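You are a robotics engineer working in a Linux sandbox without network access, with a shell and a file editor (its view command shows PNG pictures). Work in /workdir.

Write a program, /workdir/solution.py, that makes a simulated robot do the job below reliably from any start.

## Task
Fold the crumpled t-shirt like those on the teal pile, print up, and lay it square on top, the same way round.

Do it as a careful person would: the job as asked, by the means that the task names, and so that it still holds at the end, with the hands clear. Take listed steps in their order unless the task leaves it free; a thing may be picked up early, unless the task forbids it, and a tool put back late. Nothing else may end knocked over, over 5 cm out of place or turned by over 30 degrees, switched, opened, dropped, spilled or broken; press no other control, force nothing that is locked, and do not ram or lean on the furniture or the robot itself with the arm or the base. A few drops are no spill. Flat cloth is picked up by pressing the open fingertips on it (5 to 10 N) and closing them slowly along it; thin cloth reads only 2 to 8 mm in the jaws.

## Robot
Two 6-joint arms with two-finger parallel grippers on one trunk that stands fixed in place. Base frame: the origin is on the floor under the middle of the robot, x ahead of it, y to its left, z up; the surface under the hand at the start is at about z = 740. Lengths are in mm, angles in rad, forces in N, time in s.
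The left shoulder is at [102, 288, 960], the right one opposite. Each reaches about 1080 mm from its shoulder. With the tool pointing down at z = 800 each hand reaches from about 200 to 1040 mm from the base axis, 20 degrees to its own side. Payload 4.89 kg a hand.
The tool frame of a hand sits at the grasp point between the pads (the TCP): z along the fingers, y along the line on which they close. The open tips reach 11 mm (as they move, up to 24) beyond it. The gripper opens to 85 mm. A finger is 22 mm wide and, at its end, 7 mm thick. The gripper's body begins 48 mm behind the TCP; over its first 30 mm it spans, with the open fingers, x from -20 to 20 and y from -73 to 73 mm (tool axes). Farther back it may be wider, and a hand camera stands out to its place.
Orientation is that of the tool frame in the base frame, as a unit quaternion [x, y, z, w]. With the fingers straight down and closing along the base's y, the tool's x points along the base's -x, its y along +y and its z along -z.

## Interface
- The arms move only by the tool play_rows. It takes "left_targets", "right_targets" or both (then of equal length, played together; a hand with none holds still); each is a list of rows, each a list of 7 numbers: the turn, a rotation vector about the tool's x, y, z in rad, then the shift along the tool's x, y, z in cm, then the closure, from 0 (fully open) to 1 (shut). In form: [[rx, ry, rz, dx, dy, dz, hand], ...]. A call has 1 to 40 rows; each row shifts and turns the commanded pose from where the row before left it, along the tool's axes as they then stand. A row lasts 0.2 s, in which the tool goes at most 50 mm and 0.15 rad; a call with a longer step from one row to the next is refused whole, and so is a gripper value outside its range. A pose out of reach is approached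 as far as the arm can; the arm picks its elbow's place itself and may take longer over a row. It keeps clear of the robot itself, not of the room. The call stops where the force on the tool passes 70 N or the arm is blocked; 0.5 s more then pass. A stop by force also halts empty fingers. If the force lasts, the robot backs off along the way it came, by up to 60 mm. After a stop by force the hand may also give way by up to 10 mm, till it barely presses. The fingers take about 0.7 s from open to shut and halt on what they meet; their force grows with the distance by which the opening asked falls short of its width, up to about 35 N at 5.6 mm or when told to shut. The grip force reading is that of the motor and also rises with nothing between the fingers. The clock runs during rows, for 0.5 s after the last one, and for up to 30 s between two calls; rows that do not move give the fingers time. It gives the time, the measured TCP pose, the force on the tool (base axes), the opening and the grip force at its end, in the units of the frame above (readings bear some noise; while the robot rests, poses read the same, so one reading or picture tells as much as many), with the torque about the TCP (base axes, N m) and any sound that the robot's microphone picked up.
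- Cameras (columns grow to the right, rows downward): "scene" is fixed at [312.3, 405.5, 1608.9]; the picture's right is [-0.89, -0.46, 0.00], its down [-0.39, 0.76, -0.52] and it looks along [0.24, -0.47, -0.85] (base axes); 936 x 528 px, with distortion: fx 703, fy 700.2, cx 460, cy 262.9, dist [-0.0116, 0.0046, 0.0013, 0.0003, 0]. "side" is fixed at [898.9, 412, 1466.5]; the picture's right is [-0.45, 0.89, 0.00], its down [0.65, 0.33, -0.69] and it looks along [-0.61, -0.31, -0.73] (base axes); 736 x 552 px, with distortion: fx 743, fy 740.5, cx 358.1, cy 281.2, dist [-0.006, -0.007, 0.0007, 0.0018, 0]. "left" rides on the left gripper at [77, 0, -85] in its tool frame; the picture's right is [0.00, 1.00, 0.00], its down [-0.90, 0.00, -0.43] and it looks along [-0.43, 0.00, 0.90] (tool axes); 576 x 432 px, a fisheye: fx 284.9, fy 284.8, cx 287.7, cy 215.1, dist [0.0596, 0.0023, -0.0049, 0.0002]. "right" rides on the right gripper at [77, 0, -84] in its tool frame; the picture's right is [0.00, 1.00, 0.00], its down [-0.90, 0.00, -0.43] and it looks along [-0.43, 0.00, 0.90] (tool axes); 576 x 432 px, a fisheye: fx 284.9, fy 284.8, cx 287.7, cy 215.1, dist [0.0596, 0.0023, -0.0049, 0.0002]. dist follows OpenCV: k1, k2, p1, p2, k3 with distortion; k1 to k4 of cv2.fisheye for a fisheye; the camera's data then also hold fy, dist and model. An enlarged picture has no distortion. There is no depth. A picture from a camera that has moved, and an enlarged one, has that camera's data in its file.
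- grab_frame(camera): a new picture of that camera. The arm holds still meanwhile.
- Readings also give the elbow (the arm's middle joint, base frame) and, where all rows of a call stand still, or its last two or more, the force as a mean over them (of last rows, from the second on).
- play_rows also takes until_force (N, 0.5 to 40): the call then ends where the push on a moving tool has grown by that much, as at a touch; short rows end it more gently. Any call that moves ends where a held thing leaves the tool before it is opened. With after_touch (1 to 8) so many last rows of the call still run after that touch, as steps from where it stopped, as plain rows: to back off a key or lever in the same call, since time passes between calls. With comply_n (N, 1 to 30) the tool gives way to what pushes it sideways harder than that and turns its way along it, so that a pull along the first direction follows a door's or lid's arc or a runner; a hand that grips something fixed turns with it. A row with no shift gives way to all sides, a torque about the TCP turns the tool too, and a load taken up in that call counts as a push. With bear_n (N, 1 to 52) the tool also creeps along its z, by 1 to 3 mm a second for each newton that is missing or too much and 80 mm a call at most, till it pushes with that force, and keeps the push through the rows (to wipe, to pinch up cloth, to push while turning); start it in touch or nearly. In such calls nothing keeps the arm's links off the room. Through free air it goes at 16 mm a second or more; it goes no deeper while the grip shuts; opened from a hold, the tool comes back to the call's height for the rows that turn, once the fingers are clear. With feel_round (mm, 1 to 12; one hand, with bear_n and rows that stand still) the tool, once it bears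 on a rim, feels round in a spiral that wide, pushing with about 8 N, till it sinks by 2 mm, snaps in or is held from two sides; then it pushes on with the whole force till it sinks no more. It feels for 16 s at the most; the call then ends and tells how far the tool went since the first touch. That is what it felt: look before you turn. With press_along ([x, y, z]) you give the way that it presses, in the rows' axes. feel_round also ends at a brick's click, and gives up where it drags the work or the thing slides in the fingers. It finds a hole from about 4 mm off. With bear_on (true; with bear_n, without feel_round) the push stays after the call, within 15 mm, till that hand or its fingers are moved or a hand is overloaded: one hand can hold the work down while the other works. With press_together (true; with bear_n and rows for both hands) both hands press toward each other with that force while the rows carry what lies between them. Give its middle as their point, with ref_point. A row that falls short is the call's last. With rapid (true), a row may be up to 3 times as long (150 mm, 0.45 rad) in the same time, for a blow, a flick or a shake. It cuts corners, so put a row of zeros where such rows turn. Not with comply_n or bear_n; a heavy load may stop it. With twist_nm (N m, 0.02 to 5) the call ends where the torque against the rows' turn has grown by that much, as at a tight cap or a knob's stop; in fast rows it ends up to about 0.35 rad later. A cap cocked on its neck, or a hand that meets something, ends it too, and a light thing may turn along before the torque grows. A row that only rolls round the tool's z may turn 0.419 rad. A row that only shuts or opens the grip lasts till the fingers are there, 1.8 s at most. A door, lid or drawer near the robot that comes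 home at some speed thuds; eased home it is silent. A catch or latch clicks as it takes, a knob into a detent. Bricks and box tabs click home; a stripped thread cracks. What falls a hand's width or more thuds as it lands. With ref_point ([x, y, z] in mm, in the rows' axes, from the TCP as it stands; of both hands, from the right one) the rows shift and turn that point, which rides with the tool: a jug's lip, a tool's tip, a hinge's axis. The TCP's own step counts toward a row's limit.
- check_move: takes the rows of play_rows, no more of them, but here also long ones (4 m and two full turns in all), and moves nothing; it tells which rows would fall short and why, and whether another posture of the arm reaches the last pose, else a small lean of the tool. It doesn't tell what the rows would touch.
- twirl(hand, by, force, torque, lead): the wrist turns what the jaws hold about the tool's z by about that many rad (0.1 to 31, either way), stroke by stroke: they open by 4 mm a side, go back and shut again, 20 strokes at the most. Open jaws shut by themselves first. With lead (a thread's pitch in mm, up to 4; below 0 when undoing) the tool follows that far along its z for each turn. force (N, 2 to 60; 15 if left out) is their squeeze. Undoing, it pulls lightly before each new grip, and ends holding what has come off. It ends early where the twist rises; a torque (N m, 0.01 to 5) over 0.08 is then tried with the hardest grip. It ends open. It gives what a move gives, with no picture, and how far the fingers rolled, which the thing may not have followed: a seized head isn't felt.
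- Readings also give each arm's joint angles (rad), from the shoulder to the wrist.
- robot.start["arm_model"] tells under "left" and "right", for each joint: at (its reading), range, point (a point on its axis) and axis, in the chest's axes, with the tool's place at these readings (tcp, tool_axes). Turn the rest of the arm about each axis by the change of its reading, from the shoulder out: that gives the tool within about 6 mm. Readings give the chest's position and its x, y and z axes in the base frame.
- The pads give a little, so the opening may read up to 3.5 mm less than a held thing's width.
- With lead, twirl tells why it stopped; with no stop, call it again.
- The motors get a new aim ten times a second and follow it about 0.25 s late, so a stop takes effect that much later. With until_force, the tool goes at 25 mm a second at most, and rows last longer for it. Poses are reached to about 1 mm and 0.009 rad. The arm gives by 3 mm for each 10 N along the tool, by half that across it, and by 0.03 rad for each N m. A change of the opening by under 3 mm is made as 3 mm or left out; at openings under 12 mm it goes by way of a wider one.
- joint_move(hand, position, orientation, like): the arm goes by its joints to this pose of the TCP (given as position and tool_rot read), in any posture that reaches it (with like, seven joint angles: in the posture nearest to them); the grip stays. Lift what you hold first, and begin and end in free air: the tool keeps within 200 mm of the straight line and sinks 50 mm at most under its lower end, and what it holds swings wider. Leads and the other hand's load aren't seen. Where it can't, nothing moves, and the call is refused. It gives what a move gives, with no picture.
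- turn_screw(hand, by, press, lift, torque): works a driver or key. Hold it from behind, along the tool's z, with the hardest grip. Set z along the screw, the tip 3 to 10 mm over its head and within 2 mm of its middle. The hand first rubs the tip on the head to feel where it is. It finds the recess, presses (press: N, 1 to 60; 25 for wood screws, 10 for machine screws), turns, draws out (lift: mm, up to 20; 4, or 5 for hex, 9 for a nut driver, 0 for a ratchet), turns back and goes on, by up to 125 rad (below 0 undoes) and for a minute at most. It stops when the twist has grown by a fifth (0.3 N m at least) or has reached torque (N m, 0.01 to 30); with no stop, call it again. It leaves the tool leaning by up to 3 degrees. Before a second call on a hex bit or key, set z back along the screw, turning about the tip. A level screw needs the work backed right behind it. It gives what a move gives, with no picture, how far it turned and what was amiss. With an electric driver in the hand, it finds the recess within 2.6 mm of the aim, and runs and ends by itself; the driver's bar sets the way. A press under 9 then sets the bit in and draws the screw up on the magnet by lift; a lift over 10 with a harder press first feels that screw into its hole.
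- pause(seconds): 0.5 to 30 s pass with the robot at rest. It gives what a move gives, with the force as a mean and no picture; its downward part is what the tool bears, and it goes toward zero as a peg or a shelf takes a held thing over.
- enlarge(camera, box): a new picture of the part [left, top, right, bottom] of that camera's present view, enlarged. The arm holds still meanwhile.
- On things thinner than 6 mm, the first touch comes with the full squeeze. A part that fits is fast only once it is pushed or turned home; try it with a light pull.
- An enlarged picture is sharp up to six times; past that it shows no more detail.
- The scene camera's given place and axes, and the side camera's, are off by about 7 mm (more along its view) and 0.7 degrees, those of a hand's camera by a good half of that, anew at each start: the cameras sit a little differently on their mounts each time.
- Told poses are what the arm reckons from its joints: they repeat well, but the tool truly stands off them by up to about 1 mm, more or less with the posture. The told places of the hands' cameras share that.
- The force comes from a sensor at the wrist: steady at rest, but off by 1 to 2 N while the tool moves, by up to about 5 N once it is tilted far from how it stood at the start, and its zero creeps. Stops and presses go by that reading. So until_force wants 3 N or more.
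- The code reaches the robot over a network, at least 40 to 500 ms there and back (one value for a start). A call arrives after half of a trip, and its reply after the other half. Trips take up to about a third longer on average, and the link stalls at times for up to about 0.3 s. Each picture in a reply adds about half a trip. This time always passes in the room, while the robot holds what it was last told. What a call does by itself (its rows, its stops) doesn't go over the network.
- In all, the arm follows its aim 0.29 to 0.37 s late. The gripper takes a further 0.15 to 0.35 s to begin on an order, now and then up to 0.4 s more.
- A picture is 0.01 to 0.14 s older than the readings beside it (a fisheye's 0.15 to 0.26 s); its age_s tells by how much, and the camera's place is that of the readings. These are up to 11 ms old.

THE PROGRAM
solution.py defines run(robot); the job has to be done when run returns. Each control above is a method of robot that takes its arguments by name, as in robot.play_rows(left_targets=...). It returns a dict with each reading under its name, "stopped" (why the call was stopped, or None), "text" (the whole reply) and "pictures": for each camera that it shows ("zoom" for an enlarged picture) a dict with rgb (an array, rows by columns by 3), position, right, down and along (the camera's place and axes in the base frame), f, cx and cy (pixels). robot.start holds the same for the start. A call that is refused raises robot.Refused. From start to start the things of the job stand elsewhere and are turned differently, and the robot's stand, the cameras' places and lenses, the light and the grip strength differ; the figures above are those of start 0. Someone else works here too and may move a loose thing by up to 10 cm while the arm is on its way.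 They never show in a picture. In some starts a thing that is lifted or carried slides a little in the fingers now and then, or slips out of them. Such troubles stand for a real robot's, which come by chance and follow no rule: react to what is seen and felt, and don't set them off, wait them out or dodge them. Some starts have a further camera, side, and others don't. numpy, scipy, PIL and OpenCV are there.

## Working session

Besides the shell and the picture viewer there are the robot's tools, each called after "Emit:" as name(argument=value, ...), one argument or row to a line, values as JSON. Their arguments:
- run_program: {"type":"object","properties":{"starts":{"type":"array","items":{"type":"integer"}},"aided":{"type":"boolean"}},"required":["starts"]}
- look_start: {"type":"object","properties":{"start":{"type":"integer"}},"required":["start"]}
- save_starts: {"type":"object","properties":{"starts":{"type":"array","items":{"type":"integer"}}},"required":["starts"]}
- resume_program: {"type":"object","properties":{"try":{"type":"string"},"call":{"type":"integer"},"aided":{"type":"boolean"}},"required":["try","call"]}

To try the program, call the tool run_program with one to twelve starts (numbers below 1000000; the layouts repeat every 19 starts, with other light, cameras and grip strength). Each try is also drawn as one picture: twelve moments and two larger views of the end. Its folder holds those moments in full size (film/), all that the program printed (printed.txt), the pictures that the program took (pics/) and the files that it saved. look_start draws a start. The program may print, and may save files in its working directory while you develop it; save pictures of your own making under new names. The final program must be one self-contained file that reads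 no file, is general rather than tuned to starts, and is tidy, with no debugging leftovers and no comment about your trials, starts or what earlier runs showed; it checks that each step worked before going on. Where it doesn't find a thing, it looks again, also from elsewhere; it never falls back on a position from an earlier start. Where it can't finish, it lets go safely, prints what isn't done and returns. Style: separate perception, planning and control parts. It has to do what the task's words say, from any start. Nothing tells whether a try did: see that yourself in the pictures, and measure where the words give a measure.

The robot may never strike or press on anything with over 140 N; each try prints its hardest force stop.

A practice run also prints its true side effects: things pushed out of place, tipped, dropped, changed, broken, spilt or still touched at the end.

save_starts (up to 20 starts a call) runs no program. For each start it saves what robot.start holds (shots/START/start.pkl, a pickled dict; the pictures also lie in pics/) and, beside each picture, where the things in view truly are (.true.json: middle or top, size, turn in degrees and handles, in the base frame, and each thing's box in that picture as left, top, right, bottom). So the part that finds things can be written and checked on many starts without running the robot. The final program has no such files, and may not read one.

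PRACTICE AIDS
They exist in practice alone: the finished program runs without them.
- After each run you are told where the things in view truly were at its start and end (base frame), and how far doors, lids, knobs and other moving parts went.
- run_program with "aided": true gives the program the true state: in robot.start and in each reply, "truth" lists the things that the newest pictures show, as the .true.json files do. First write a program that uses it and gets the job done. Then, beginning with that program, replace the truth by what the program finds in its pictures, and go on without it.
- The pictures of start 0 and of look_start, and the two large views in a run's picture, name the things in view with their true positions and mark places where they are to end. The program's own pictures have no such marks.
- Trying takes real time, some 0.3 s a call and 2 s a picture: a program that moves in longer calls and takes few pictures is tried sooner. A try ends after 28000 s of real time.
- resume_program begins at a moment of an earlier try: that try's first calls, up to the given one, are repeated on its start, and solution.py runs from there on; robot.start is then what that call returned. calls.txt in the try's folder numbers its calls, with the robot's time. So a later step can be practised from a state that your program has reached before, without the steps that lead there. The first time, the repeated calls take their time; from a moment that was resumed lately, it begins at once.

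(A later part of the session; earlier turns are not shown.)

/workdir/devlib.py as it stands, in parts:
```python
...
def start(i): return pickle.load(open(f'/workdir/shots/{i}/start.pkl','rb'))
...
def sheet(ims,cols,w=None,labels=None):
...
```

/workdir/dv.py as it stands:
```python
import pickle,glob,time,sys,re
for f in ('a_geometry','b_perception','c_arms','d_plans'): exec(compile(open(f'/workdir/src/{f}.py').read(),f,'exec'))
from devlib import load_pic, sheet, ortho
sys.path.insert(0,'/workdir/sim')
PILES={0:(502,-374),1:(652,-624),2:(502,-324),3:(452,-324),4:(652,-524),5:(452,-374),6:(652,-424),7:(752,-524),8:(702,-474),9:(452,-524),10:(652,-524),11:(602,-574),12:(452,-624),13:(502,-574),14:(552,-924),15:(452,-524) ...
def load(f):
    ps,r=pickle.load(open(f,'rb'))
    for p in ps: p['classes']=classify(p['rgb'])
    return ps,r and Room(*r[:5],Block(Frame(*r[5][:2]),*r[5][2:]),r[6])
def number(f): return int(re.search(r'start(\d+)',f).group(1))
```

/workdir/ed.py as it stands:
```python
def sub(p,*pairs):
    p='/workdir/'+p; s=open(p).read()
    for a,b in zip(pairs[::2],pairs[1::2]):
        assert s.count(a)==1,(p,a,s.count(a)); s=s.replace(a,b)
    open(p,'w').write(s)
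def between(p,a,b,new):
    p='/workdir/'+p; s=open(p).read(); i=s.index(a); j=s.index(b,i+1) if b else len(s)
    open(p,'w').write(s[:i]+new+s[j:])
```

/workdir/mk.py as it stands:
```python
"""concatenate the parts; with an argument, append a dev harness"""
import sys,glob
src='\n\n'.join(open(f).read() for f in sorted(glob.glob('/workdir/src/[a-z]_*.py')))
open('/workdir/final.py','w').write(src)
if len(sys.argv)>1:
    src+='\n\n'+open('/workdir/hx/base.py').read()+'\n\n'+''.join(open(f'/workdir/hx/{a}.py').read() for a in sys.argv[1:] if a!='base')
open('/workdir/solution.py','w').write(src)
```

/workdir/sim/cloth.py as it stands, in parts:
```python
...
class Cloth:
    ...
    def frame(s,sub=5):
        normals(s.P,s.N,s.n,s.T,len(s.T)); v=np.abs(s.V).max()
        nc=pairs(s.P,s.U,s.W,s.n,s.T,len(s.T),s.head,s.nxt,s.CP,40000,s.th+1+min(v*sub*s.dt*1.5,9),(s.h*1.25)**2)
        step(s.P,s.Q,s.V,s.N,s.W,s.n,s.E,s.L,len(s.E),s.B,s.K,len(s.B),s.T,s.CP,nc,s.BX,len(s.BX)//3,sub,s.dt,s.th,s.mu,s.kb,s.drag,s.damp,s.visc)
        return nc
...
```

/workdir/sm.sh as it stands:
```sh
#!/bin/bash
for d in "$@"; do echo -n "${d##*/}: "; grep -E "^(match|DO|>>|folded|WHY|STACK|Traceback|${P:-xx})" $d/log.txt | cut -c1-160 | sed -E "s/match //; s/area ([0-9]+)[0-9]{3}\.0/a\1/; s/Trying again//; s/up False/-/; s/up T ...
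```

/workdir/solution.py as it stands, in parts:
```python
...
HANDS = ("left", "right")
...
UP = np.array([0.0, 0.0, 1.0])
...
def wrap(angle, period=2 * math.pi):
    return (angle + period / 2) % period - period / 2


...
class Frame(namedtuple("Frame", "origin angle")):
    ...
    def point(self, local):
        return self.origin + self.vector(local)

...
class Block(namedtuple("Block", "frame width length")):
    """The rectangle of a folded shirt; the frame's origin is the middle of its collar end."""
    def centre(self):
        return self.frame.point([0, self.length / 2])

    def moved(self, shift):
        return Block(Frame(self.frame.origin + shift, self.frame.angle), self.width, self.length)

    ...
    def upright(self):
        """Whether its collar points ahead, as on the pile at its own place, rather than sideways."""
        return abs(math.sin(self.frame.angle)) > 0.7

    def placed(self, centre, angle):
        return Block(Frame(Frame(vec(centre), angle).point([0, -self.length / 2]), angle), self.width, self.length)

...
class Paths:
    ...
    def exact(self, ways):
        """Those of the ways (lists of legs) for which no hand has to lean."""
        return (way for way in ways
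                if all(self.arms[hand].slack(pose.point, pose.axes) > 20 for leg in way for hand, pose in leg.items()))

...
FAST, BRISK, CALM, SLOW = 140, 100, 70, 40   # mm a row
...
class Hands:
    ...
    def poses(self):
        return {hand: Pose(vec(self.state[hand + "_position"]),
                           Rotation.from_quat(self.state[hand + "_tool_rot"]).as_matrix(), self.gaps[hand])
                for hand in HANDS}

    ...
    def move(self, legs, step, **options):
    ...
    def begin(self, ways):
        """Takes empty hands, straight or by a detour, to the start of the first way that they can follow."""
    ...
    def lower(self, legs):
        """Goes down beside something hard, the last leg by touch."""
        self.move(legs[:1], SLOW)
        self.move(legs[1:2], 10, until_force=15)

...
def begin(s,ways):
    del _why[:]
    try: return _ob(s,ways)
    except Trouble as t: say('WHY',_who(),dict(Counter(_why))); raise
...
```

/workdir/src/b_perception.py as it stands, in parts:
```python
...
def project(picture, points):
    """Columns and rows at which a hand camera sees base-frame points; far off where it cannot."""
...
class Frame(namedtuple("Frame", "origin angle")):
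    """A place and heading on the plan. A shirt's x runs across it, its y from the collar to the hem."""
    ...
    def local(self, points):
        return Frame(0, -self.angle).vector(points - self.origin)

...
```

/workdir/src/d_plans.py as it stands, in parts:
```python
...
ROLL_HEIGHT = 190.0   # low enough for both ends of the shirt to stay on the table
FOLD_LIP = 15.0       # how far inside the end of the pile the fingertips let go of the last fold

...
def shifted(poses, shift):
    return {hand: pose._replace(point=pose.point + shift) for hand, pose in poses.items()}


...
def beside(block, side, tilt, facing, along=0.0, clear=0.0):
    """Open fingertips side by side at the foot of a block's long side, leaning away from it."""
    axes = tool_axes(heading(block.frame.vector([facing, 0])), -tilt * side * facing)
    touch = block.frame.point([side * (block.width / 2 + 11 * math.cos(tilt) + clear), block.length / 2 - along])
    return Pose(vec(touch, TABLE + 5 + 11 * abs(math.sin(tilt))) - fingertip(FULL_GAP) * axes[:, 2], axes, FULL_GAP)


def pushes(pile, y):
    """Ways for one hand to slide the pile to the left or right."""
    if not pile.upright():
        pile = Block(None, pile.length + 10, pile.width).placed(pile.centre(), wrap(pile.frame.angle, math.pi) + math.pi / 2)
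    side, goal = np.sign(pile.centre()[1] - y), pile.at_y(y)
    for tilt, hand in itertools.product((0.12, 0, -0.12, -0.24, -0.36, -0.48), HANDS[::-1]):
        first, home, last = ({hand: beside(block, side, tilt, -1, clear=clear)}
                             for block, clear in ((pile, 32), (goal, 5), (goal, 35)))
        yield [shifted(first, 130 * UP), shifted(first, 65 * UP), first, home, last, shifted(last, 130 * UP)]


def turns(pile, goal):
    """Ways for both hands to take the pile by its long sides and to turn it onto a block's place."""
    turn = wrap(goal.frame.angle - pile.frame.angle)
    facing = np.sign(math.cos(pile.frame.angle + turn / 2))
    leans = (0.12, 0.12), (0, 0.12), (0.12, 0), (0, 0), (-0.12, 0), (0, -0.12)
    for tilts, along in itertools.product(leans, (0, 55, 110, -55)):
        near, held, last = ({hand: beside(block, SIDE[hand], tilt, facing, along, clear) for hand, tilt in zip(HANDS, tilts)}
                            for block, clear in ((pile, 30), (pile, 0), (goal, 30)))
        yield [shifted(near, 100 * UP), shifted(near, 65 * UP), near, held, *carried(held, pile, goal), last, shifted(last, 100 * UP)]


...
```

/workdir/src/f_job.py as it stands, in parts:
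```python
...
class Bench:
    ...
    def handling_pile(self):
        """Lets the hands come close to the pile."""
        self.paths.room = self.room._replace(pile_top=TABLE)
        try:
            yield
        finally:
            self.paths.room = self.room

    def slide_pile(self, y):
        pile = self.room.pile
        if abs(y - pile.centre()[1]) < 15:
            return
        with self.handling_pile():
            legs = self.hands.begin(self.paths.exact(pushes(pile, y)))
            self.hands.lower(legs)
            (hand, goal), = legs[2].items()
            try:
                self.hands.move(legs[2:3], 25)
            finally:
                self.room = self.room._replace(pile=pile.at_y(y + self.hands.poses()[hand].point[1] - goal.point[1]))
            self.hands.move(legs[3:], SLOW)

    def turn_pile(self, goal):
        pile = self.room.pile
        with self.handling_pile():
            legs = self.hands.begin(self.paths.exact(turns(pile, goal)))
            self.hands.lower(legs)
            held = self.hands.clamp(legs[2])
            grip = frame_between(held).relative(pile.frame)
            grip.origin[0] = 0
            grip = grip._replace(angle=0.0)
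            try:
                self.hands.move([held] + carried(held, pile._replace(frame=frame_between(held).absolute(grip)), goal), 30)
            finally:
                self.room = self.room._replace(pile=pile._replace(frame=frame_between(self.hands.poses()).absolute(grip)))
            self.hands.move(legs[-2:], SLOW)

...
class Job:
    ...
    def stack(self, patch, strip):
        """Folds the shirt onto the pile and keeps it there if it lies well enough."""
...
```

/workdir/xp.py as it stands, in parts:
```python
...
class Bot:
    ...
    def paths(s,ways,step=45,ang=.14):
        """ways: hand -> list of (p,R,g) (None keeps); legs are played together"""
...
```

```bash
cd /workdir && export OMP_NUM_THREADS=1 && ls -dt loc/*start16* | head; d=$(ls -dt loc/*start16* | head -1); grep -n -B6 -A3 WHY $d/log.txt | head -30 | cut -c1-220; grep room $d/log.txt | head -2; grep -h room runs/*/*start16*/log.txt runs/*start16*/log.txt 2>/dev/null | head -3
```

```text
loc/a_start16_1
loc/a_start16_16
loc/t_start16_2
15-#14 pinch n7 real 3 clk 8.9  l[574, -311, 791] F[0.6, -0.2, -0.2] gap 48.0 gf 0.0
16-#15 pinch n2 real 3 clk 9.9  l[574, -311, 767] F[0.1, -0.1, -0.5] gap 48.0 gf 0.0
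17-#16 pinch n3 real 3 clk 11.6  l[574, -311, 764] F[-0.3, 0.3, 6.8] gap 5.7 gf 30.0
18-DO change_sides
19-#17 change_sides/hang n11 real 4 clk 14.6  l[680, 410, 1590] F[0.1, 0.3, 0.2] gap 5.7 gf 30.0 r[330, -620, 1300] F[-0.1, -0.1, 0.3] gap 85.0 gf 0.0
20-DO slide_pile
21:WHY change_sides/slide_pile {'right arm would touch the room': 14, 'left hand cannot reach that far': 4}
22->> Trying again: the hands cannot get there.
23-#18 recover n1 real 5 clk 16.4  r[330, -620, 1300] F[0.5, -0.1, -0.1] gap 85.0 gf 0.0
24-DO set_aside
--
34-#27 pictures ['right']
35-#28 close_pictures/travel n2 real 8 clk 27.7  l[482, 450, 1320] F[0.1, 0.8, 0.1] gap 85.0 gf 0.0 r[712, -695, 1176] F[0.0, 0.3, -0.1] gap 85.0 gf 0.0
36-   truth [[[686.0, -286.0, 756.0], [653.0, -124.0, 742.0]], [[np.float64(702.0), np.float64(-674.0), 769], None]]
37-#29 pictures ['right']
38-pile [ 705. -674.] 90.4 moved [1. 1.]
39-DO slide_pile
40:WHY return_pile/slide_pile {'right arm would touch the room': 18}
41->> Trying again: the hands cannot get there.
42-#30 recover/release n1 real 8 clk 30.0  l[482, 450, 1320] F[-0.2, -0.4, 0.2] gap 48.0 gf 0.0 r[712, -695, 1176] F[0.4, 0.3, -0.4] gap 48.0 gf 0.0
43-#31 recover/release n3 real 8 clk 31.2  l[480, 450, 1430] F[0.7, -0.1, 0.2] gap 48.0 gf 0.0 r[717, -695, 1286] F[0.1, -0.2, -0.9] gap 48.0 gf 0.0
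--
49-#36 pictures ['right']
50-#37 close_pictures/travel n2 real 9 clk 36.1  l[482, 450, 1320] F[0.5, -0.0, -0.5] gap 85.0 gf 0.0 r[711, -694, 1176] F[-0.1, 0.0, 0.2] gap 85.0 gf 0.0
51-   truth [[[686.0, -286.0, 756.0], [653.0, -124.0, 742.0]], [[np.float64(702.0), np.float64(-674.0), 769], None]]
52-#38 pictures ['right']
53-pile [ 706. -674.] 90.5 moved [0. 0.]
54-DO slide_pile
55:WHY return_pile/slide_pile {'right arm would touch the room': 18}
56->> Trying again: the hands cannot get there.
room [ 451. 1255. -944.  520.  740.] pile [ 706. -675.] 90.3 [286. 361.] 780
WHY change_sides/slide_pile {'right arm would touch the room': 14, 'left hand cannot reach that far': 4}
room [ 454. 1228. -929.  505.  740.] pile [ 697. -677.] 90.1 [273. 349.] 770
```

```bash
cd /workdir && export OMP_NUM_THREADS=1 && python3 - <<'EOF'
from ed import *
sub('src/d_plans.py',
'''    for tilt, hand in itertools.product((0.12, 0, -0.12, -0.24, -0.36, -0.48), HANDS[::-1]):
        first, home, last = ({hand: beside(block, side, tilt, -1, clear=clear)}
                             for block, clear in ((pile, 32), (goal, 5), (goal, 35)))
''',
'''    leans = 0.12, 0, -0.12, -0.24, -0.36, -0.48
    for (early, late), hand in itertools.product([*zip(leans, leans), *zip(leans[1:], [0.12] * 5)], HANDS[::-1]):
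        first, home, last = ({hand: beside(block, side, tilt, -1, clear=clear)}
                             for block, tilt, clear in ((pile, early, 32), (goal, late, 5), (goal, late, 35)))
''')
EOF
python3 mk.py easy && FLAT=1 timeout 500 python3 loc.py solution.py a 16:1 14:1 2>&1 | tail -5; W=900 ./sm.sh loc/a_start16_1 loc/a_start14_1
```

```text
16:1 real 44 sim 279 active 73 open 0.41  [] 
14:1 real 269 sim 713 active 552 open 0.38  [] 
a_start16_1: 2700 UP a326 [shc, shc];change_sides;slide;draw_out;886 - a192 [s, sc];open_out;878 UP a256 [hc, shc];fold_sides;folded [ 639. -403.] 0.2 w 281 l 648 off -7 jut 17 box 0.88 flaw 1.09;slide;turn;roll;STACK 1.65 print [-25. -2.] -3.0 box [-188. -175.] [181. 188.] pile [286. 361.] jut [7, 11, 4];turn;slide;WHY return/slide_pile {};>> : the hands cannot get there.;slide;WHY return/slide_pile {};>> : the hands cannot get there.;slide;WHY return/slide_pile {};>> : the hands cannot get there.;slide;WHY return/slide_pile {};>> : the hands cannot get there.;slide;WHY return/slide_pile {};>> : the hands cannot get there.;slide;WHY return/slide_pile {};>> : the hands cannot get there.;slide;WHY return/slide_pile {};>> : the hands cannot get there.;slide;WHY return/slide_pile {};>> : the hands cannot get there.;slide;WHY return/slide_pile {};>> : the hands cannot get there.;slide;WHY return/slide_pi

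a_start14_1: 2657 UP a325 [shc, shc];change_sides;slide;draw_out;603 - a166 [, hc];draw_out;>> : the left hand has no cloth.;399 - a111 [c, ];draw_out;465 UP a104 [s, ];draw_out;499 - a93 [s, ];draw_out;1262 UP a211 [s, s];open_out;draw_out;1121 - a210 [s, sc];draw_out;903 - a178 [s, s];draw_out;865 - a184 [s, sc];open_out;1202 UP a247 [hc, s];open_out;833 - a202 [, sc];open_out;954 UP a219 [, s];open_out;826 - a200 [, s];draw_out;516 - a164 [, sc];draw_out;401 - a112 [c, hc];draw_out;390 - a96 [c, hc];draw_out;folded [ 781. -450.] -165.9 w 202 l 562 off 23 jut 80 box 0.77 flaw 5.08;479 - a115 [, s];draw_out;523 UP a85 [, ];draw_out;475 UP a116 [, s];draw_out;676 UP a148 [, s];draw_out;477 - a95 [c, c];draw_out;469 - a166 [hc, ];draw_out;385 - a120 [s, ];draw_out;564 - a153 [, hc];draw_out;WHY draw_out/pinch {};>> : the hands cannot get there.;490 - a92 [, s];draw_out;381 - a133 [s, ];draw_out;>> Not
```

```bash
cd /workdir && export OMP_NUM_THREADS=1 && python3 - <<'EOF'
from ed import *
between('src/d_plans.py','def pushes(pile, y):','def turns(',
'''def pushes(pile, y):
    """Ways for one hand to slide the pile to a y, or else a part of the way there."""
    if not pile.upright():
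        pile = Block(None, pile.length + 10, pile.width).placed(pile.centre(), wrap(pile.frame.angle, math.pi) + math.pi / 2)
    way = y - pile.centre()[1]
    for share, tilt, hand in itertools.product((1, 0.5), (0.12, 0, -0.12, -0.24, -0.36, -0.48), HANDS[::-1]):
        goal = pile.moved([0, share * way])
        first, home, last = ({hand: beside(block, -np.sign(way), tilt, -1, clear=clear)}
                             for block, clear in ((pile, 5 + RUN_UP), (goal, 5), (goal, 35)))
        yield [shifted(first, 130 * UP), shifted(first, 65 * UP), first, home, last, shifted(last, 130 * UP)]


''')
sub('src/d_plans.py','FOLD_LIP = 15.0 ','RUN_UP = 27.0         # how far a hand goes before it pushes the pile\nFOLD_LIP = 15.0 ')
between('src/f_job.py','    def slide_pile(self, y):','    def turn_pile(',
'''    def slide_pile(self, y):
        for _ in range(3):
            pile = self.room.pile
            if abs(y - pile.centre()[1]) < 15:
                return
            with self.handling_pile():
                legs = self.hands.begin(self.paths.exact(pushes(pile, y)))
                self.hands.lower(legs)
                (hand, start), = legs[1].items()
                try:
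                    self.hands.move(legs[2:3], 25)
                finally:
                    way = self.hands.poses()[hand].point[1] - start.point[1]
                    self.room = self.room._replace(pile=pile.moved([0, way - np.clip(way, -RUN_UP, RUN_UP)]))
                self.hands.move(legs[3:], SLOW)

''')
EOF
python3 mk.py easy && FLAT=1 timeout 500 python3 loc.py solution.py a 16:1 14:3 2>&1 | tail -5; W=700 ./sm.sh loc/a_start16_1 loc/a_start14_3
```

```text
16:1 real 39 sim 194 active 80 open 0.41  [] 
14:3 real 283 sim 695 active 528 open 0.12  [] 
a_start16_1: 2700 UP a326 [shc, shc];change_sides;slide;draw_out;887 - a192 [s, sc];open_out;882 UP a258 [hc, shc];fold_sides;folded [ 643. -403.] -0.6 w 277 l 650 off -12 jut 11 box 0.92 flaw 0.91;slide;turn;roll;STACK 2.26 print [-17. 14.] -4.7 box [-197. -173.] [194. 196.] pile [286. 361.] jut [16, 34, 8];turn;slide;

a_start14_3: 2705 UP a326 [shc, shc];change_sides;slide;draw_out;570 - a181 [sc, ];open_out;517 - a182 [c, ];draw_out;532 UP a162 [c, ];draw_out;402 - a157 [, c];draw_out;558 - a113 [, hc];draw_out;426 - a124 [c, hc];draw_out;398 - a142 [s, ];draw_out;490 - a209 [sc, c];draw_out;507 - a172 [, s];draw_out;447 - a129 [, c];draw_out;448 - a120 [, s];draw_out;466 - a109 [hc, ];draw_out;385 - a87 [c, c];draw_out;452 - a95 [s, ];draw_out;487 - a142 [hc, ];draw_out;413 - a111 [hc, hc];draw_out;521 - a128 [hc, hc];draw_out;492 - a126 [hc, c];draw_out;444 - a83 [, hc];draw_out;>> : the shirts free end is not in view.;clear;set_aside;262 - a40 [, ];draw_out;>> : the shirts free end is not in view.;clear;set_aside;
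```

```bash
cd /workdir && python3 mk.py stop easy
```

```text
(no output)
```

Emit:
run_program(
  starts=[4,12,0,14,16,7],
  aided=true,
)

```text
start 4: the program ran to its end; ended at 299 s after 158 calls; force stops 0; side effects: none; picture: runs/021_start4/film.png
truly, at the start (base frame, mm): teal t-shirt middle [738.0, 65.0, 781.0], its own corners (two of the hem, then the upper outer ends) [[600.0, 103.0, 742.0], [737.0, 84.0, 741.0], [655.0, -15.0, 743.0], [665.0, 141.0, 741.0]], the middle of its top edge [878.0, 62.0, 749.0], 13% lying open
truly, at the end (base frame, mm): teal t-shirt middle [624.0, -550.0, 786.0], its own corners (two of the hem, then the upper outer ends) [[720.0, -409.0, 790.0], [732.0, -668.0, 752.0], [670.0, -609.0, 791.0], [711.0, -545.0, 791.0]], the middle of its top edge [817.0, -595.0, 781.0], 33% lying open; folded teal t-shirt middle [646.0, -505.0, 769.0], turned -90.0 degrees; folded teal t-shirt middle [659.0, -513.0, 749.0], turned -90.0 degrees

start 12: the program ran to its end; ended at 238 s after 116 calls; force stops 0; side effects: none; picture: runs/021_start12/film.png
truly, at the start (base frame, mm): teal t-shirt middle [535.0, -89.0, 781.0], its own corners (two of the hem, then the upper outer ends) [[395.0, -59.0, 742.0], [533.0, -71.0, 741.0], [457.0, -174.0, 743.0], [458.0, -17.0, 741.0]], the middle of its top edge [675.0, -84.0, 749.0], 13% lying open; folded teal t-shirt middle [452.0, -624.0, 769.0], turned -89.0 degrees; folded teal t-shirt middle [469.0, -619.0, 749.0], turned -91.0 degrees
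truly, at the end (base frame, mm): teal t-shirt middle [442.0, -641.0, 790.0], its own corners (two of the hem, then the upper outer ends) [[523.0, -597.0, 783.0], [498.0, -678.0, 785.0], [517.0, -654.0, 782.0], [543.0, -642.0, 781.0]], the middle of its top edge [665.0, -621.0, 745.0], 35% lying open; folded teal t-shirt middle [448.0, -618.0, 769.0], turned -89.0 degrees; folded teal t-shirt middle [464.0, -618.0, 749.0], turned -90.0 degrees

start 0: the program ran to its end; ended at 224 s after 116 calls; force stops 0; side effects: none; picture: runs/021_start0/film.png
truly, at the start (base frame, mm): teal t-shirt middle [607.0, 203.0, 781.0], its own corners (two of the hem, then the upper outer ends) [[494.0, 290.0, 742.0], [614.0, 220.0, 741.0], [500.0, 159.0, 743.0], [569.0, 300.0, 741.0]], the middle of its top edge [736.0, 146.0, 749.0], 13% lying open
truly, at the end (base frame, mm): teal t-shirt middle [484.0, -384.0, 789.0], its own corners (two of the hem, then the upper outer ends) [[594.0, -279.0, 788.0], [584.0, -479.0, 788.0], [557.0, -359.0, 784.0], [578.0, -404.0, 788.0]], the middle of its top edge [680.0, -402.0, 782.0], 34% lying open; folded teal t-shirt middle [506.0, -377.0, 769.0], turned -90.0 degrees; folded teal t-shirt middle [521.0, -376.0, 749.0], turned -90.0 degrees

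start 14: the program ran to its end; ended at 264 s after 126 calls; force stops 0; side effects: tee pile was pushed out of place; picture: runs/021_start14/film.png
truly, at the start (base frame, mm): teal t-shirt middle [559.0, -394.0, 781.0], its own corners (two of the hem, then the upper outer ends) [[429.0, -334.0, 742.0], [562.0, -376.0, 741.0], [465.0, -460.0, 743.0], [500.0, -307.0, 741.0]], the middle of its top edge [697.0, -419.0, 749.0], 13% lying open; folded teal t-shirt middle [552.0, -924.0, 769.0], turned -89.0 degrees; folded teal t-shirt middle [569.0, -919.0, 749.0], turned -91.0 degrees
truly, at the end (base frame, mm): teal t-shirt middle [539.0, -502.0, 747.0], its own corners (two of the hem, then the upper outer ends) [[633.0, -152.0, 742.0], [486.0, -162.0, 745.0], [586.0, -682.0, 747.0], [528.0, -623.0, 741.0]], the middle of its top edge [532.0, -806.0, 742.0], 55% lying open
Trying again: the hands cannot get there.

start 16: the program ran to its end; ended at 360 s after 139 calls; force stops 0; side effects: tee pile was pushed out of place; picture: runs/021_start16/film.png
truly, at the start (base frame, mm): teal t-shirt middle [783.0, -172.0, 781.0], its own corners (two of the hem, then the upper outer ends) [[643.0, -147.0, 742.0], [781.0, -154.0, 741.0], [708.0, -260.0, 743.0], [704.0, -103.0, 741.0]], the middle of its top edge [923.0, -162.0, 749.0], 13% lying open; folded teal t-shirt middle [702.0, -674.0, 769.0], turned -89.0 degrees; folded teal t-shirt middle [719.0, -669.0, 749.0], turned -91.0 degrees
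truly, at the end (base frame, mm): teal t-shirt middle [752.0, -228.0, 745.0], its own corners (two of the hem, then the upper outer ends) [[592.0, 128.0, 742.0], [957.0, 98.0, 755.0], [855.0, -436.0, 754.0], [419.0, -334.0, 718.0]], the middle of its top edge [737.0, -523.0, 742.0], 83% lying open; folded teal t-shirt middle [706.0, 365.0, 769.0], turned -89.0 degrees; folded teal t-shirt middle [718.0, 366.0, 749.0], turned -90.0 degrees

start 7: the program ran to its end; ended at 232 s after 115 calls; force stops 0; side effects: none; picture: runs/021_start7/film.png
truly, at the start (base frame, mm): teal t-shirt middle [765.0, 75.0, 781.0], its own corners (two of the hem, then the upper outer ends) [[631.0, 124.0, 742.0], [766.0, 94.0, 741.0], [677.0, 1.0, 743.0], [699.0, 156.0, 741.0]], the middle of its top edge [905.0, 61.0, 749.0], 13% lying open; folded teal t-shirt middle [752.0, -524.0, 769.0], turned -89.0 degrees; folded teal t-shirt middle [769.0, -519.0, 749.0], turned -91.0 degrees
truly, at the end (base frame, mm): teal t-shirt middle [730.0, -524.0, 791.0], its own corners (two of the hem, then the upper outer ends) [[833.0, -471.0, 786.0], [815.0, -613.0, 788.0], [822.0, -503.0, 785.0], [812.0, -557.0, 789.0]], the middle of its top edge [931.0, -520.0, 781.0], 33% lying open; folded teal t-shirt middle [758.0, -524.0, 769.0], turned -91.0 degrees; folded teal t-shirt middle [777.0, -524.0, 749.0], turned -90.0 degrees
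```

```bash
cd /workdir; P=pile W=1200 ./sm.sh runs/021_start{4,12,0,14,16,7}
```

```text
021_start4: 284 - a40 [hc, ];draw_out;682 - a146 [hc, hc];draw_out;1151 - a216 [sc, s];open_out;918 UP a242 [sc, h];open_out;964 - a262 [shc, hc];open_out;1055 UP a260 [shc, hc];fold_sides;folded [558. 309.] 180.6 w 300 l 655 off -2 jut 9 box 0.91 flaw 1.06;pile [ 644. -525.] 90.9 moved [ 0. -1.];slide;pile [ 638. -283.] 93.4 moved [4. 6.];turn;pile [ 554. -211.] 179.8 moved [ 8. -6.];roll;STACK 1.06 print [-16. -19.] -2.0 box [-167. -184.] [157. 195.] pile [276. 354.] jut [3, 7, 10];turn;slide;pile [ 635. -550.] 91.7 moved [-25. 10.];slide;pile [ 634. -527.] 92.1 moved [-2. 0.];

021_start12: 210 - a40 [, ];draw_out;1190 UP a180 [sc, ];open_out;1176 - a277 [shc, hc];open_out;1621 UP a282 [shc, hc];fold_sides;folded [524. 234.] 178.5 w 293 l 648 off -7 jut 10 box 0.93 flaw 0.62;pile [ 447. -623.] 90.4 moved [-1. 0.];slide;pile [ 445. -359.] 92.4 moved [-1. 2.];turn;pile [ 510. -290.] 180.1 moved [1. 0.];roll;STACK 1.44 print [ 11. -28.] 0.3 box [-163. -217.] [156. 185.] pile [282. 356.] jut [6, 3, 11];turn;slide;pile [ 448. -621.] 91.0 moved [3. 1.];

021_start0: 223 - a42 [hc, ];draw_out;1093 UP a182 [sc, ];open_out;1027 - a268 [shc, hc];open_out;1695 UP a287 [shc, hc];fold_sides;folded [529. 343.] -179.0 w 281 l 660 off -2 jut 8 box 0.93 flaw 0.47;pile [ 489. -384.] 90.5 moved [-1. 0.];slide;pile [ 484. -262.] 92.1 moved [-6. 5.];turn;pile [ 526. -186.] -179.5 moved [10. 0.];roll;STACK 0.74 print [ 1. -14.] -1.1 box [-154. -191.] [162. 193.] pile [284. 355.] jut [0, 3, 3];turn;slide;pile [ 494. -396.] 90.9 moved [-12. -3.];

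021_start14: 234 - a40 [, ];change_sides;slide;draw_out;921 - a206 [s, sc];open_out;888 UP a251 [hc, sc];open_out;959 - a254 [h, shc];open_out;986 UP a257 [hc, sc];open_out;952 - a259 [hc, shc];open_out;1591 UP a268 [hc, shc];fold_sides;folded [ 542. -487.] 0.4 w 290 l 667 off -19 jut 9 box 0.92 flaw 1.43;pile [542. 114.] 91.8 moved [-5. 5.];slide;pile [543. 112.] 91.7 moved [-2. -1.];turn;pile [540. 42.] -0.6 moved [ 3. -3.];roll;WHY roll/pinch {};>> : the hands cannot get there.;>> HARNESS STOP;

021_start16: 271 - a42 [hc, ];change_sides;slide;draw_out;591 - a113 [, hc];draw_out;964 - a186 [s, sc];open_out;1078 UP a252 [hc, shc];open_out;781 - a265 [c, sc];open_out;1351 UP a278 [hc, shc];fold_sides;folded [ 638. -408.] 0.6 w 298 l 666 off -35 jut 16 box 0.89 flaw 2.73;1061 UP a191 [hc, ];draw_out;1301 UP a212 [hc, shc];open_out;>> HARNESS STOP;

021_start7: 283 - a43 [, hc];draw_out;1147 UP a171 [sc, ];open_out;1079 - a279 [shc, hc];open_out;1582 UP a292 [shc, hc];fold_sides;folded [680. 298.] -178.9 w 280 l 667 off 14 jut 6 box 0.95 flaw 1.04;pile [ 746. -532.] 90.3 moved [2. 0.];slide;pile [ 743. -315.] 91.4 moved [-9. 3.];turn;pile [ 685. -243.] 181.2 moved [4. 8.];roll;STACK 0.79 print [ 13. -21.] 0.5 box [-147. -191.] [160. 198.] pile [285. 354.] jut [3, 2, 5];turn;slide;pile [ 749. -539.] 89.3 moved [-7. -1.];
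```

View /workdir/runs/021_start12/film.png

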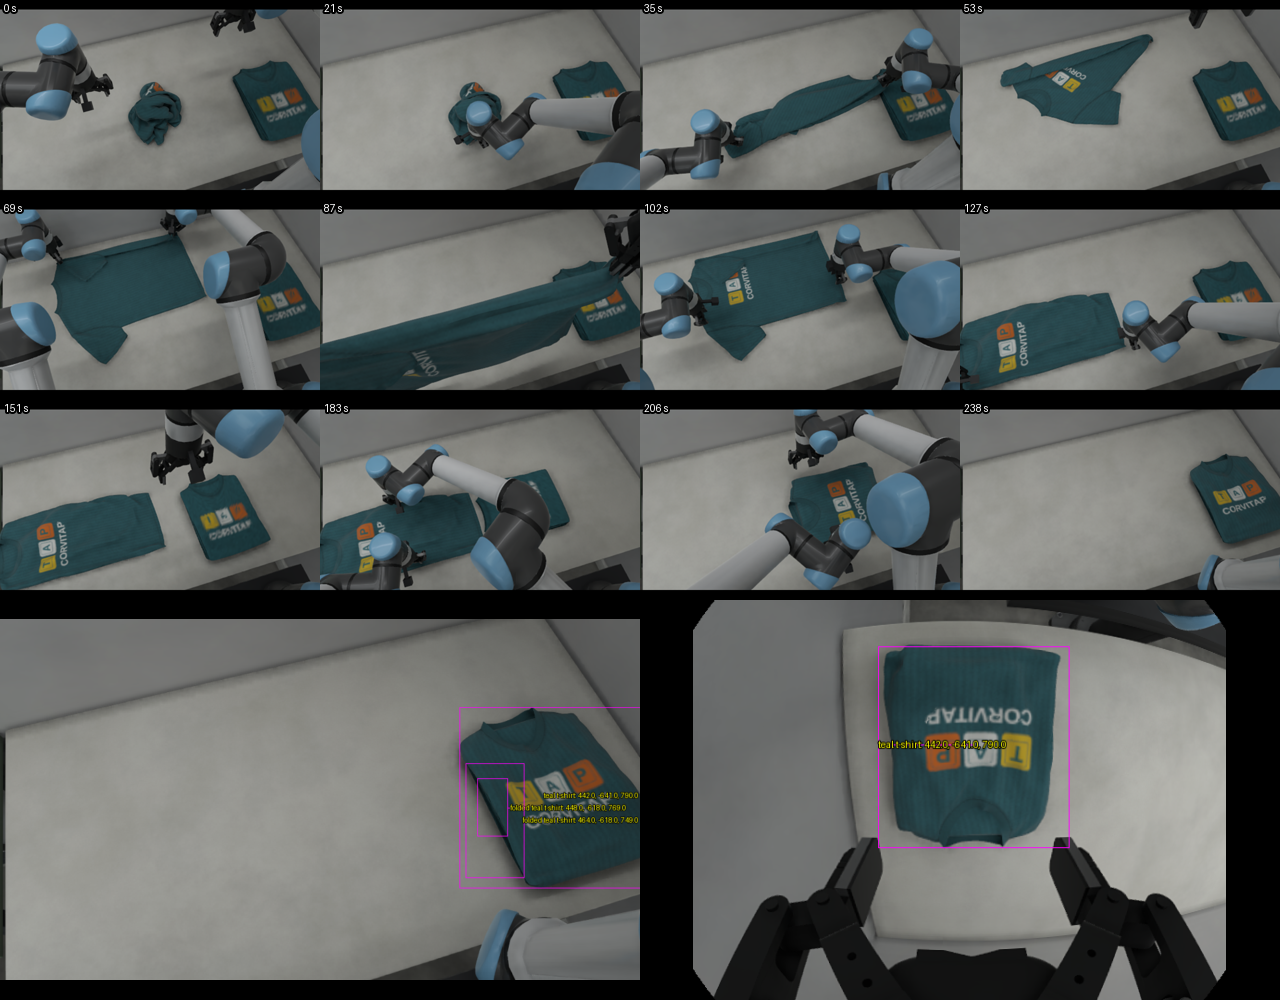

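```bash
cd /workdir && export OMP_NUM_THREADS=1 && grep truth runs/021_start12/log.txt | tail -3 | cut -c1-300; ls runs/021_start12 | tr '\n' ' '; ls runs/021_start12/film; cat devlib.py | head -50; ls runs/021_start12/pics | tail -4
```

```text
   truth [[[537.0, 280.0, 749.0], [520.0, 586.0, 743.0]], [[510.0, -287.0, 769.0], None], [[512.0, -271.0, 749.0], None]]
   truth [[[531.0, -295.0, 791.0], [517.0, -70.0, 749.0]], [[510.0, -288.0, 769.0], None], [[512.0, -271.0, 749.0], None]]
   truth [[[442.0, -641.0, 790.0], [665.0, -621.0, 745.0]], [[448.0, -618.0, 769.0], None], [[464.0, -618.0, 749.0], None]]
calls.txt film film.png log.txt p003.pkl p006.pkl p008.pkl p010.pkl p013.pkl p020.pkl p031.pkl p042.pkl p053.pkl p066.pkl p068.pkl p070.pkl p077.pkl p079.pkl p087.pkl p089.pkl p099.pkl p101.pkl p114.pkl p116.pkl pics printed.txt solution.py 00_0s.png
01_21s.png
02_35s.png
03_53s.png
04_69s.png
05_87s.png
06_102s.png
07_127s.png
08_151s.png
09_183s.png
10_206s.png
11_238s.png
import pickle, numpy as np, cv2, json, glob, os
def load_pic(path):
    d=json.load(open(path.replace('.png','.json')))
    d={k:(np.array(v,float) if isinstance(v,list) else v) for k,v in d.items()}
    d['rgb']=cv2.imread(path)[:,:,::-1].copy()
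    return d
def start(i): return pickle.load(open(f'/workdir/shots/{i}/start.pkl','rb'))
def project(p,P):
    P=np.asarray(P,float)-p['position']
    x=P@p['right'];y=P@p['down'];z=P@p['along']
    k=p.get('dist'); fy=p.get('fy',p['f'])
    if p.get('model')=='fisheye':
        r=np.hypot(x,y); th=np.arctan2(r,z); t2=th*th
        d=th*(1+t2*(k[0]+t2*(k[1]+t2*(k[2]+t2*k[3]))))/np.maximum(r,1e-9)
        u,v=x*d,y*d; ok=th<1.25
    else:
        ok=z>1; z=np.maximum(z,1); u,v=x/z,y/z; r2=u*u+v*v; ok&=r2<1.2
        if k is not None:
            g=1+r2*(k[0]+r2*(k[1]+r2*k[4]))
            u,v=u*g+2*k[2]*u*v+k[3]*(r2+2*u*u), v*g+k[2]*(r2+2*v*v)+2*k[3]*u*v
    return np.where(ok,u*p['f']+p['cx'],-1e4),np.where(ok,v*fy+p['cy'],-1e4)
def ortho(p,z=740,xr=(150,1250),yr=(-1200,1000),s=2.0,grid=True):
    xs=np.arange(xr[1],xr[0],-s); ys=np.arange(yr[1],yr[0],-s)
    X,Y=np.meshgrid(xs,ys,indexing='ij')
    u,v=project(p,np.stack([X,Y,X*0+z],-1))
    im=cv2.remap(np.ascontiguousarray(p['rgb'][:,:,::-1]),u.astype('f4'),v.astype('f4'),cv2.INTER_LINEAR)
    if grid:
        for x in range(int(np.ceil(xr[0]/100))*100,int(xr[1]),100):
            r=int((xr[1]-x)/s); cv2.putText(im,str(x),(0,r+4),0,0.35,(0,0,255),1)
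            for y in range(int(np.ceil(yr[0]/100))*100,int(yr[1]),100):
                c=int((yr[1]-y)/s); cv2.circle(im,(c,r),1,(0,0,255),-1)
        for y in range(int(np.ceil(yr[0]/100))*100,int(yr[1]),100):
            c=int((yr[1]-y)/s); cv2.putText(im,str(y),(c-12,10),0,0.35,(0,0,255),1)
    return im
def sheet(ims,cols,w=None,labels=None):
    out=[]
    for i,im in enumerate(ims):
        if w: im=cv2.resize(im,(w,int(im.shape[0]*w/im.shape[1])),interpolation=cv2.INTER_AREA)
        im=np.ascontiguousarray(im).copy()
        if labels: cv2.putText(im,str(labels[i]),(4,16),0,0.5,(0,0,255),1)
        out.append(im)
    H=max(i.shape[0] for i in out);W=max(i.shape[1] for i in out)
    out=[cv2.copyMakeBorder(i,0,H-i.shape[0],0,W-i.shape[1],0) for i in out]
    while len(out)%cols: out.append(out[0]*0)
    return np.vstack([np.hstack(out[r:r+cols]) for r in range(0,len(out),cols)])
143_right.json
143_right.png
145_right.json
145_right.png
```

```bash
cd /workdir && export OMP_NUM_THREADS=1 && cat > en.py <<'EOF'
"""en.py dir... : strip before the roll, packet after the roll and at the end, with the true boxes"""
from dv import *
import ast
def entries(d):
    out=[]; L=open(d+'/log.txt').read().split('\n')
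    for i,l in enumerate(L):
        if l.startswith('   truth'):
            n=int(re.match(r'#(\d+)',L[i+1]).group(1)); out.append((n,ast.literal_eval(l[9:])))
    return out,L
ims=[]
for d in sys.argv[1:]:
    E,L=entries(d)
    st=[i for i,l in enumerate(L) if l.startswith('STACK')]
    ns=[int(re.match(r'#(\d+)',L[i-1]).group(1)) for i in st]
    picks=[e for e in E if e[0] in ns][-1:]+E[-1:]
    for n,t in picks:
        ps,r=load(f'{d}/p{n:03d}.pkl'); c=np.array(t[1][0][:2]); ang=round(r.pile.frame.angle/(math.pi/2))*math.pi/2
        F=Frame(c,ang); g=np.stack(np.meshgrid(np.arange(-210,210.),np.arange(-250,250.)),-1)
        W=F.point(g*[-1,1]); u,v=project(ps[0],np.dstack([W,np.full(W.shape[:2],790.)]))
        im=cv2.remap(np.ascontiguousarray(ps[0]['rgb'][:,:,::-1]),u.astype('f4'),v.astype('f4'),cv2.INTER_CUBIC); im=(255*(im/255.)**.6).astype('u1')
        px=lambda q:tuple(int(x) for x in F.local(np.array(q[:2]))*[-1,1]+[210,250])
        cv2.rectangle(im,(210-143,250-186),(210+143,250+186),(0,0,255),1)
        cv2.circle(im,px(t[0][0]),3,(0,255,255),-1); cv2.circle(im,px(t[0][1]),3,(255,0,255),-1); cv2.circle(im,px(t[2][0]),3,(255,0,0),-1); cv2.circle(im,(210,250),2,(0,0,255),-1)
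        cv2.putText(im,f'{d[-11:]} {n}',(3,14),0,.5,(255,0,0),1); ims.append(im)
cv2.imwrite('v/a.png',sheet(ims,4))
EOF
python3 en.py runs/021_start{4,12,0,7}
```

```text
Traceback (most recent call last):
  File "/workdir/en.py", line 23, in <module>
    cv2.circle(im,px(t[0][0]),3,(0,255,255),-1); cv2.circle(im,px(t[0][1]),3,(255,0,255),-1); cv2.circle(im,px(t[2][0]),3,(255,0,0),-1); cv2.circle(im,(210,250),2,(0,0,255),-1)
                                                                                                               ~^^^
IndexError: list index out of range
```

View /workdir/v/a.png

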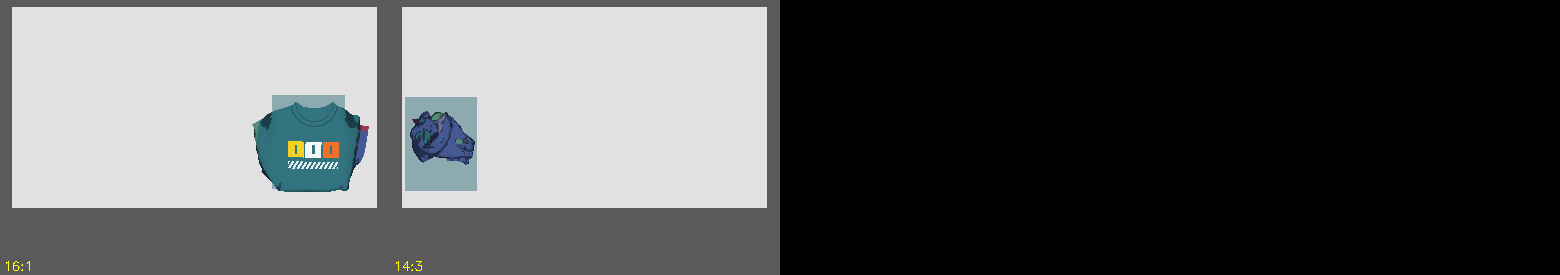

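```bash
cd /workdir && export OMP_NUM_THREADS=1 && sed -i 's/cv2.circle(im,px(t\[2\]\[0\])/cv2.circle(im,px(t[-1][0])/' en.py && python3 en.py runs/021_start{4,12,0,7}
```

```text
(no output)
```

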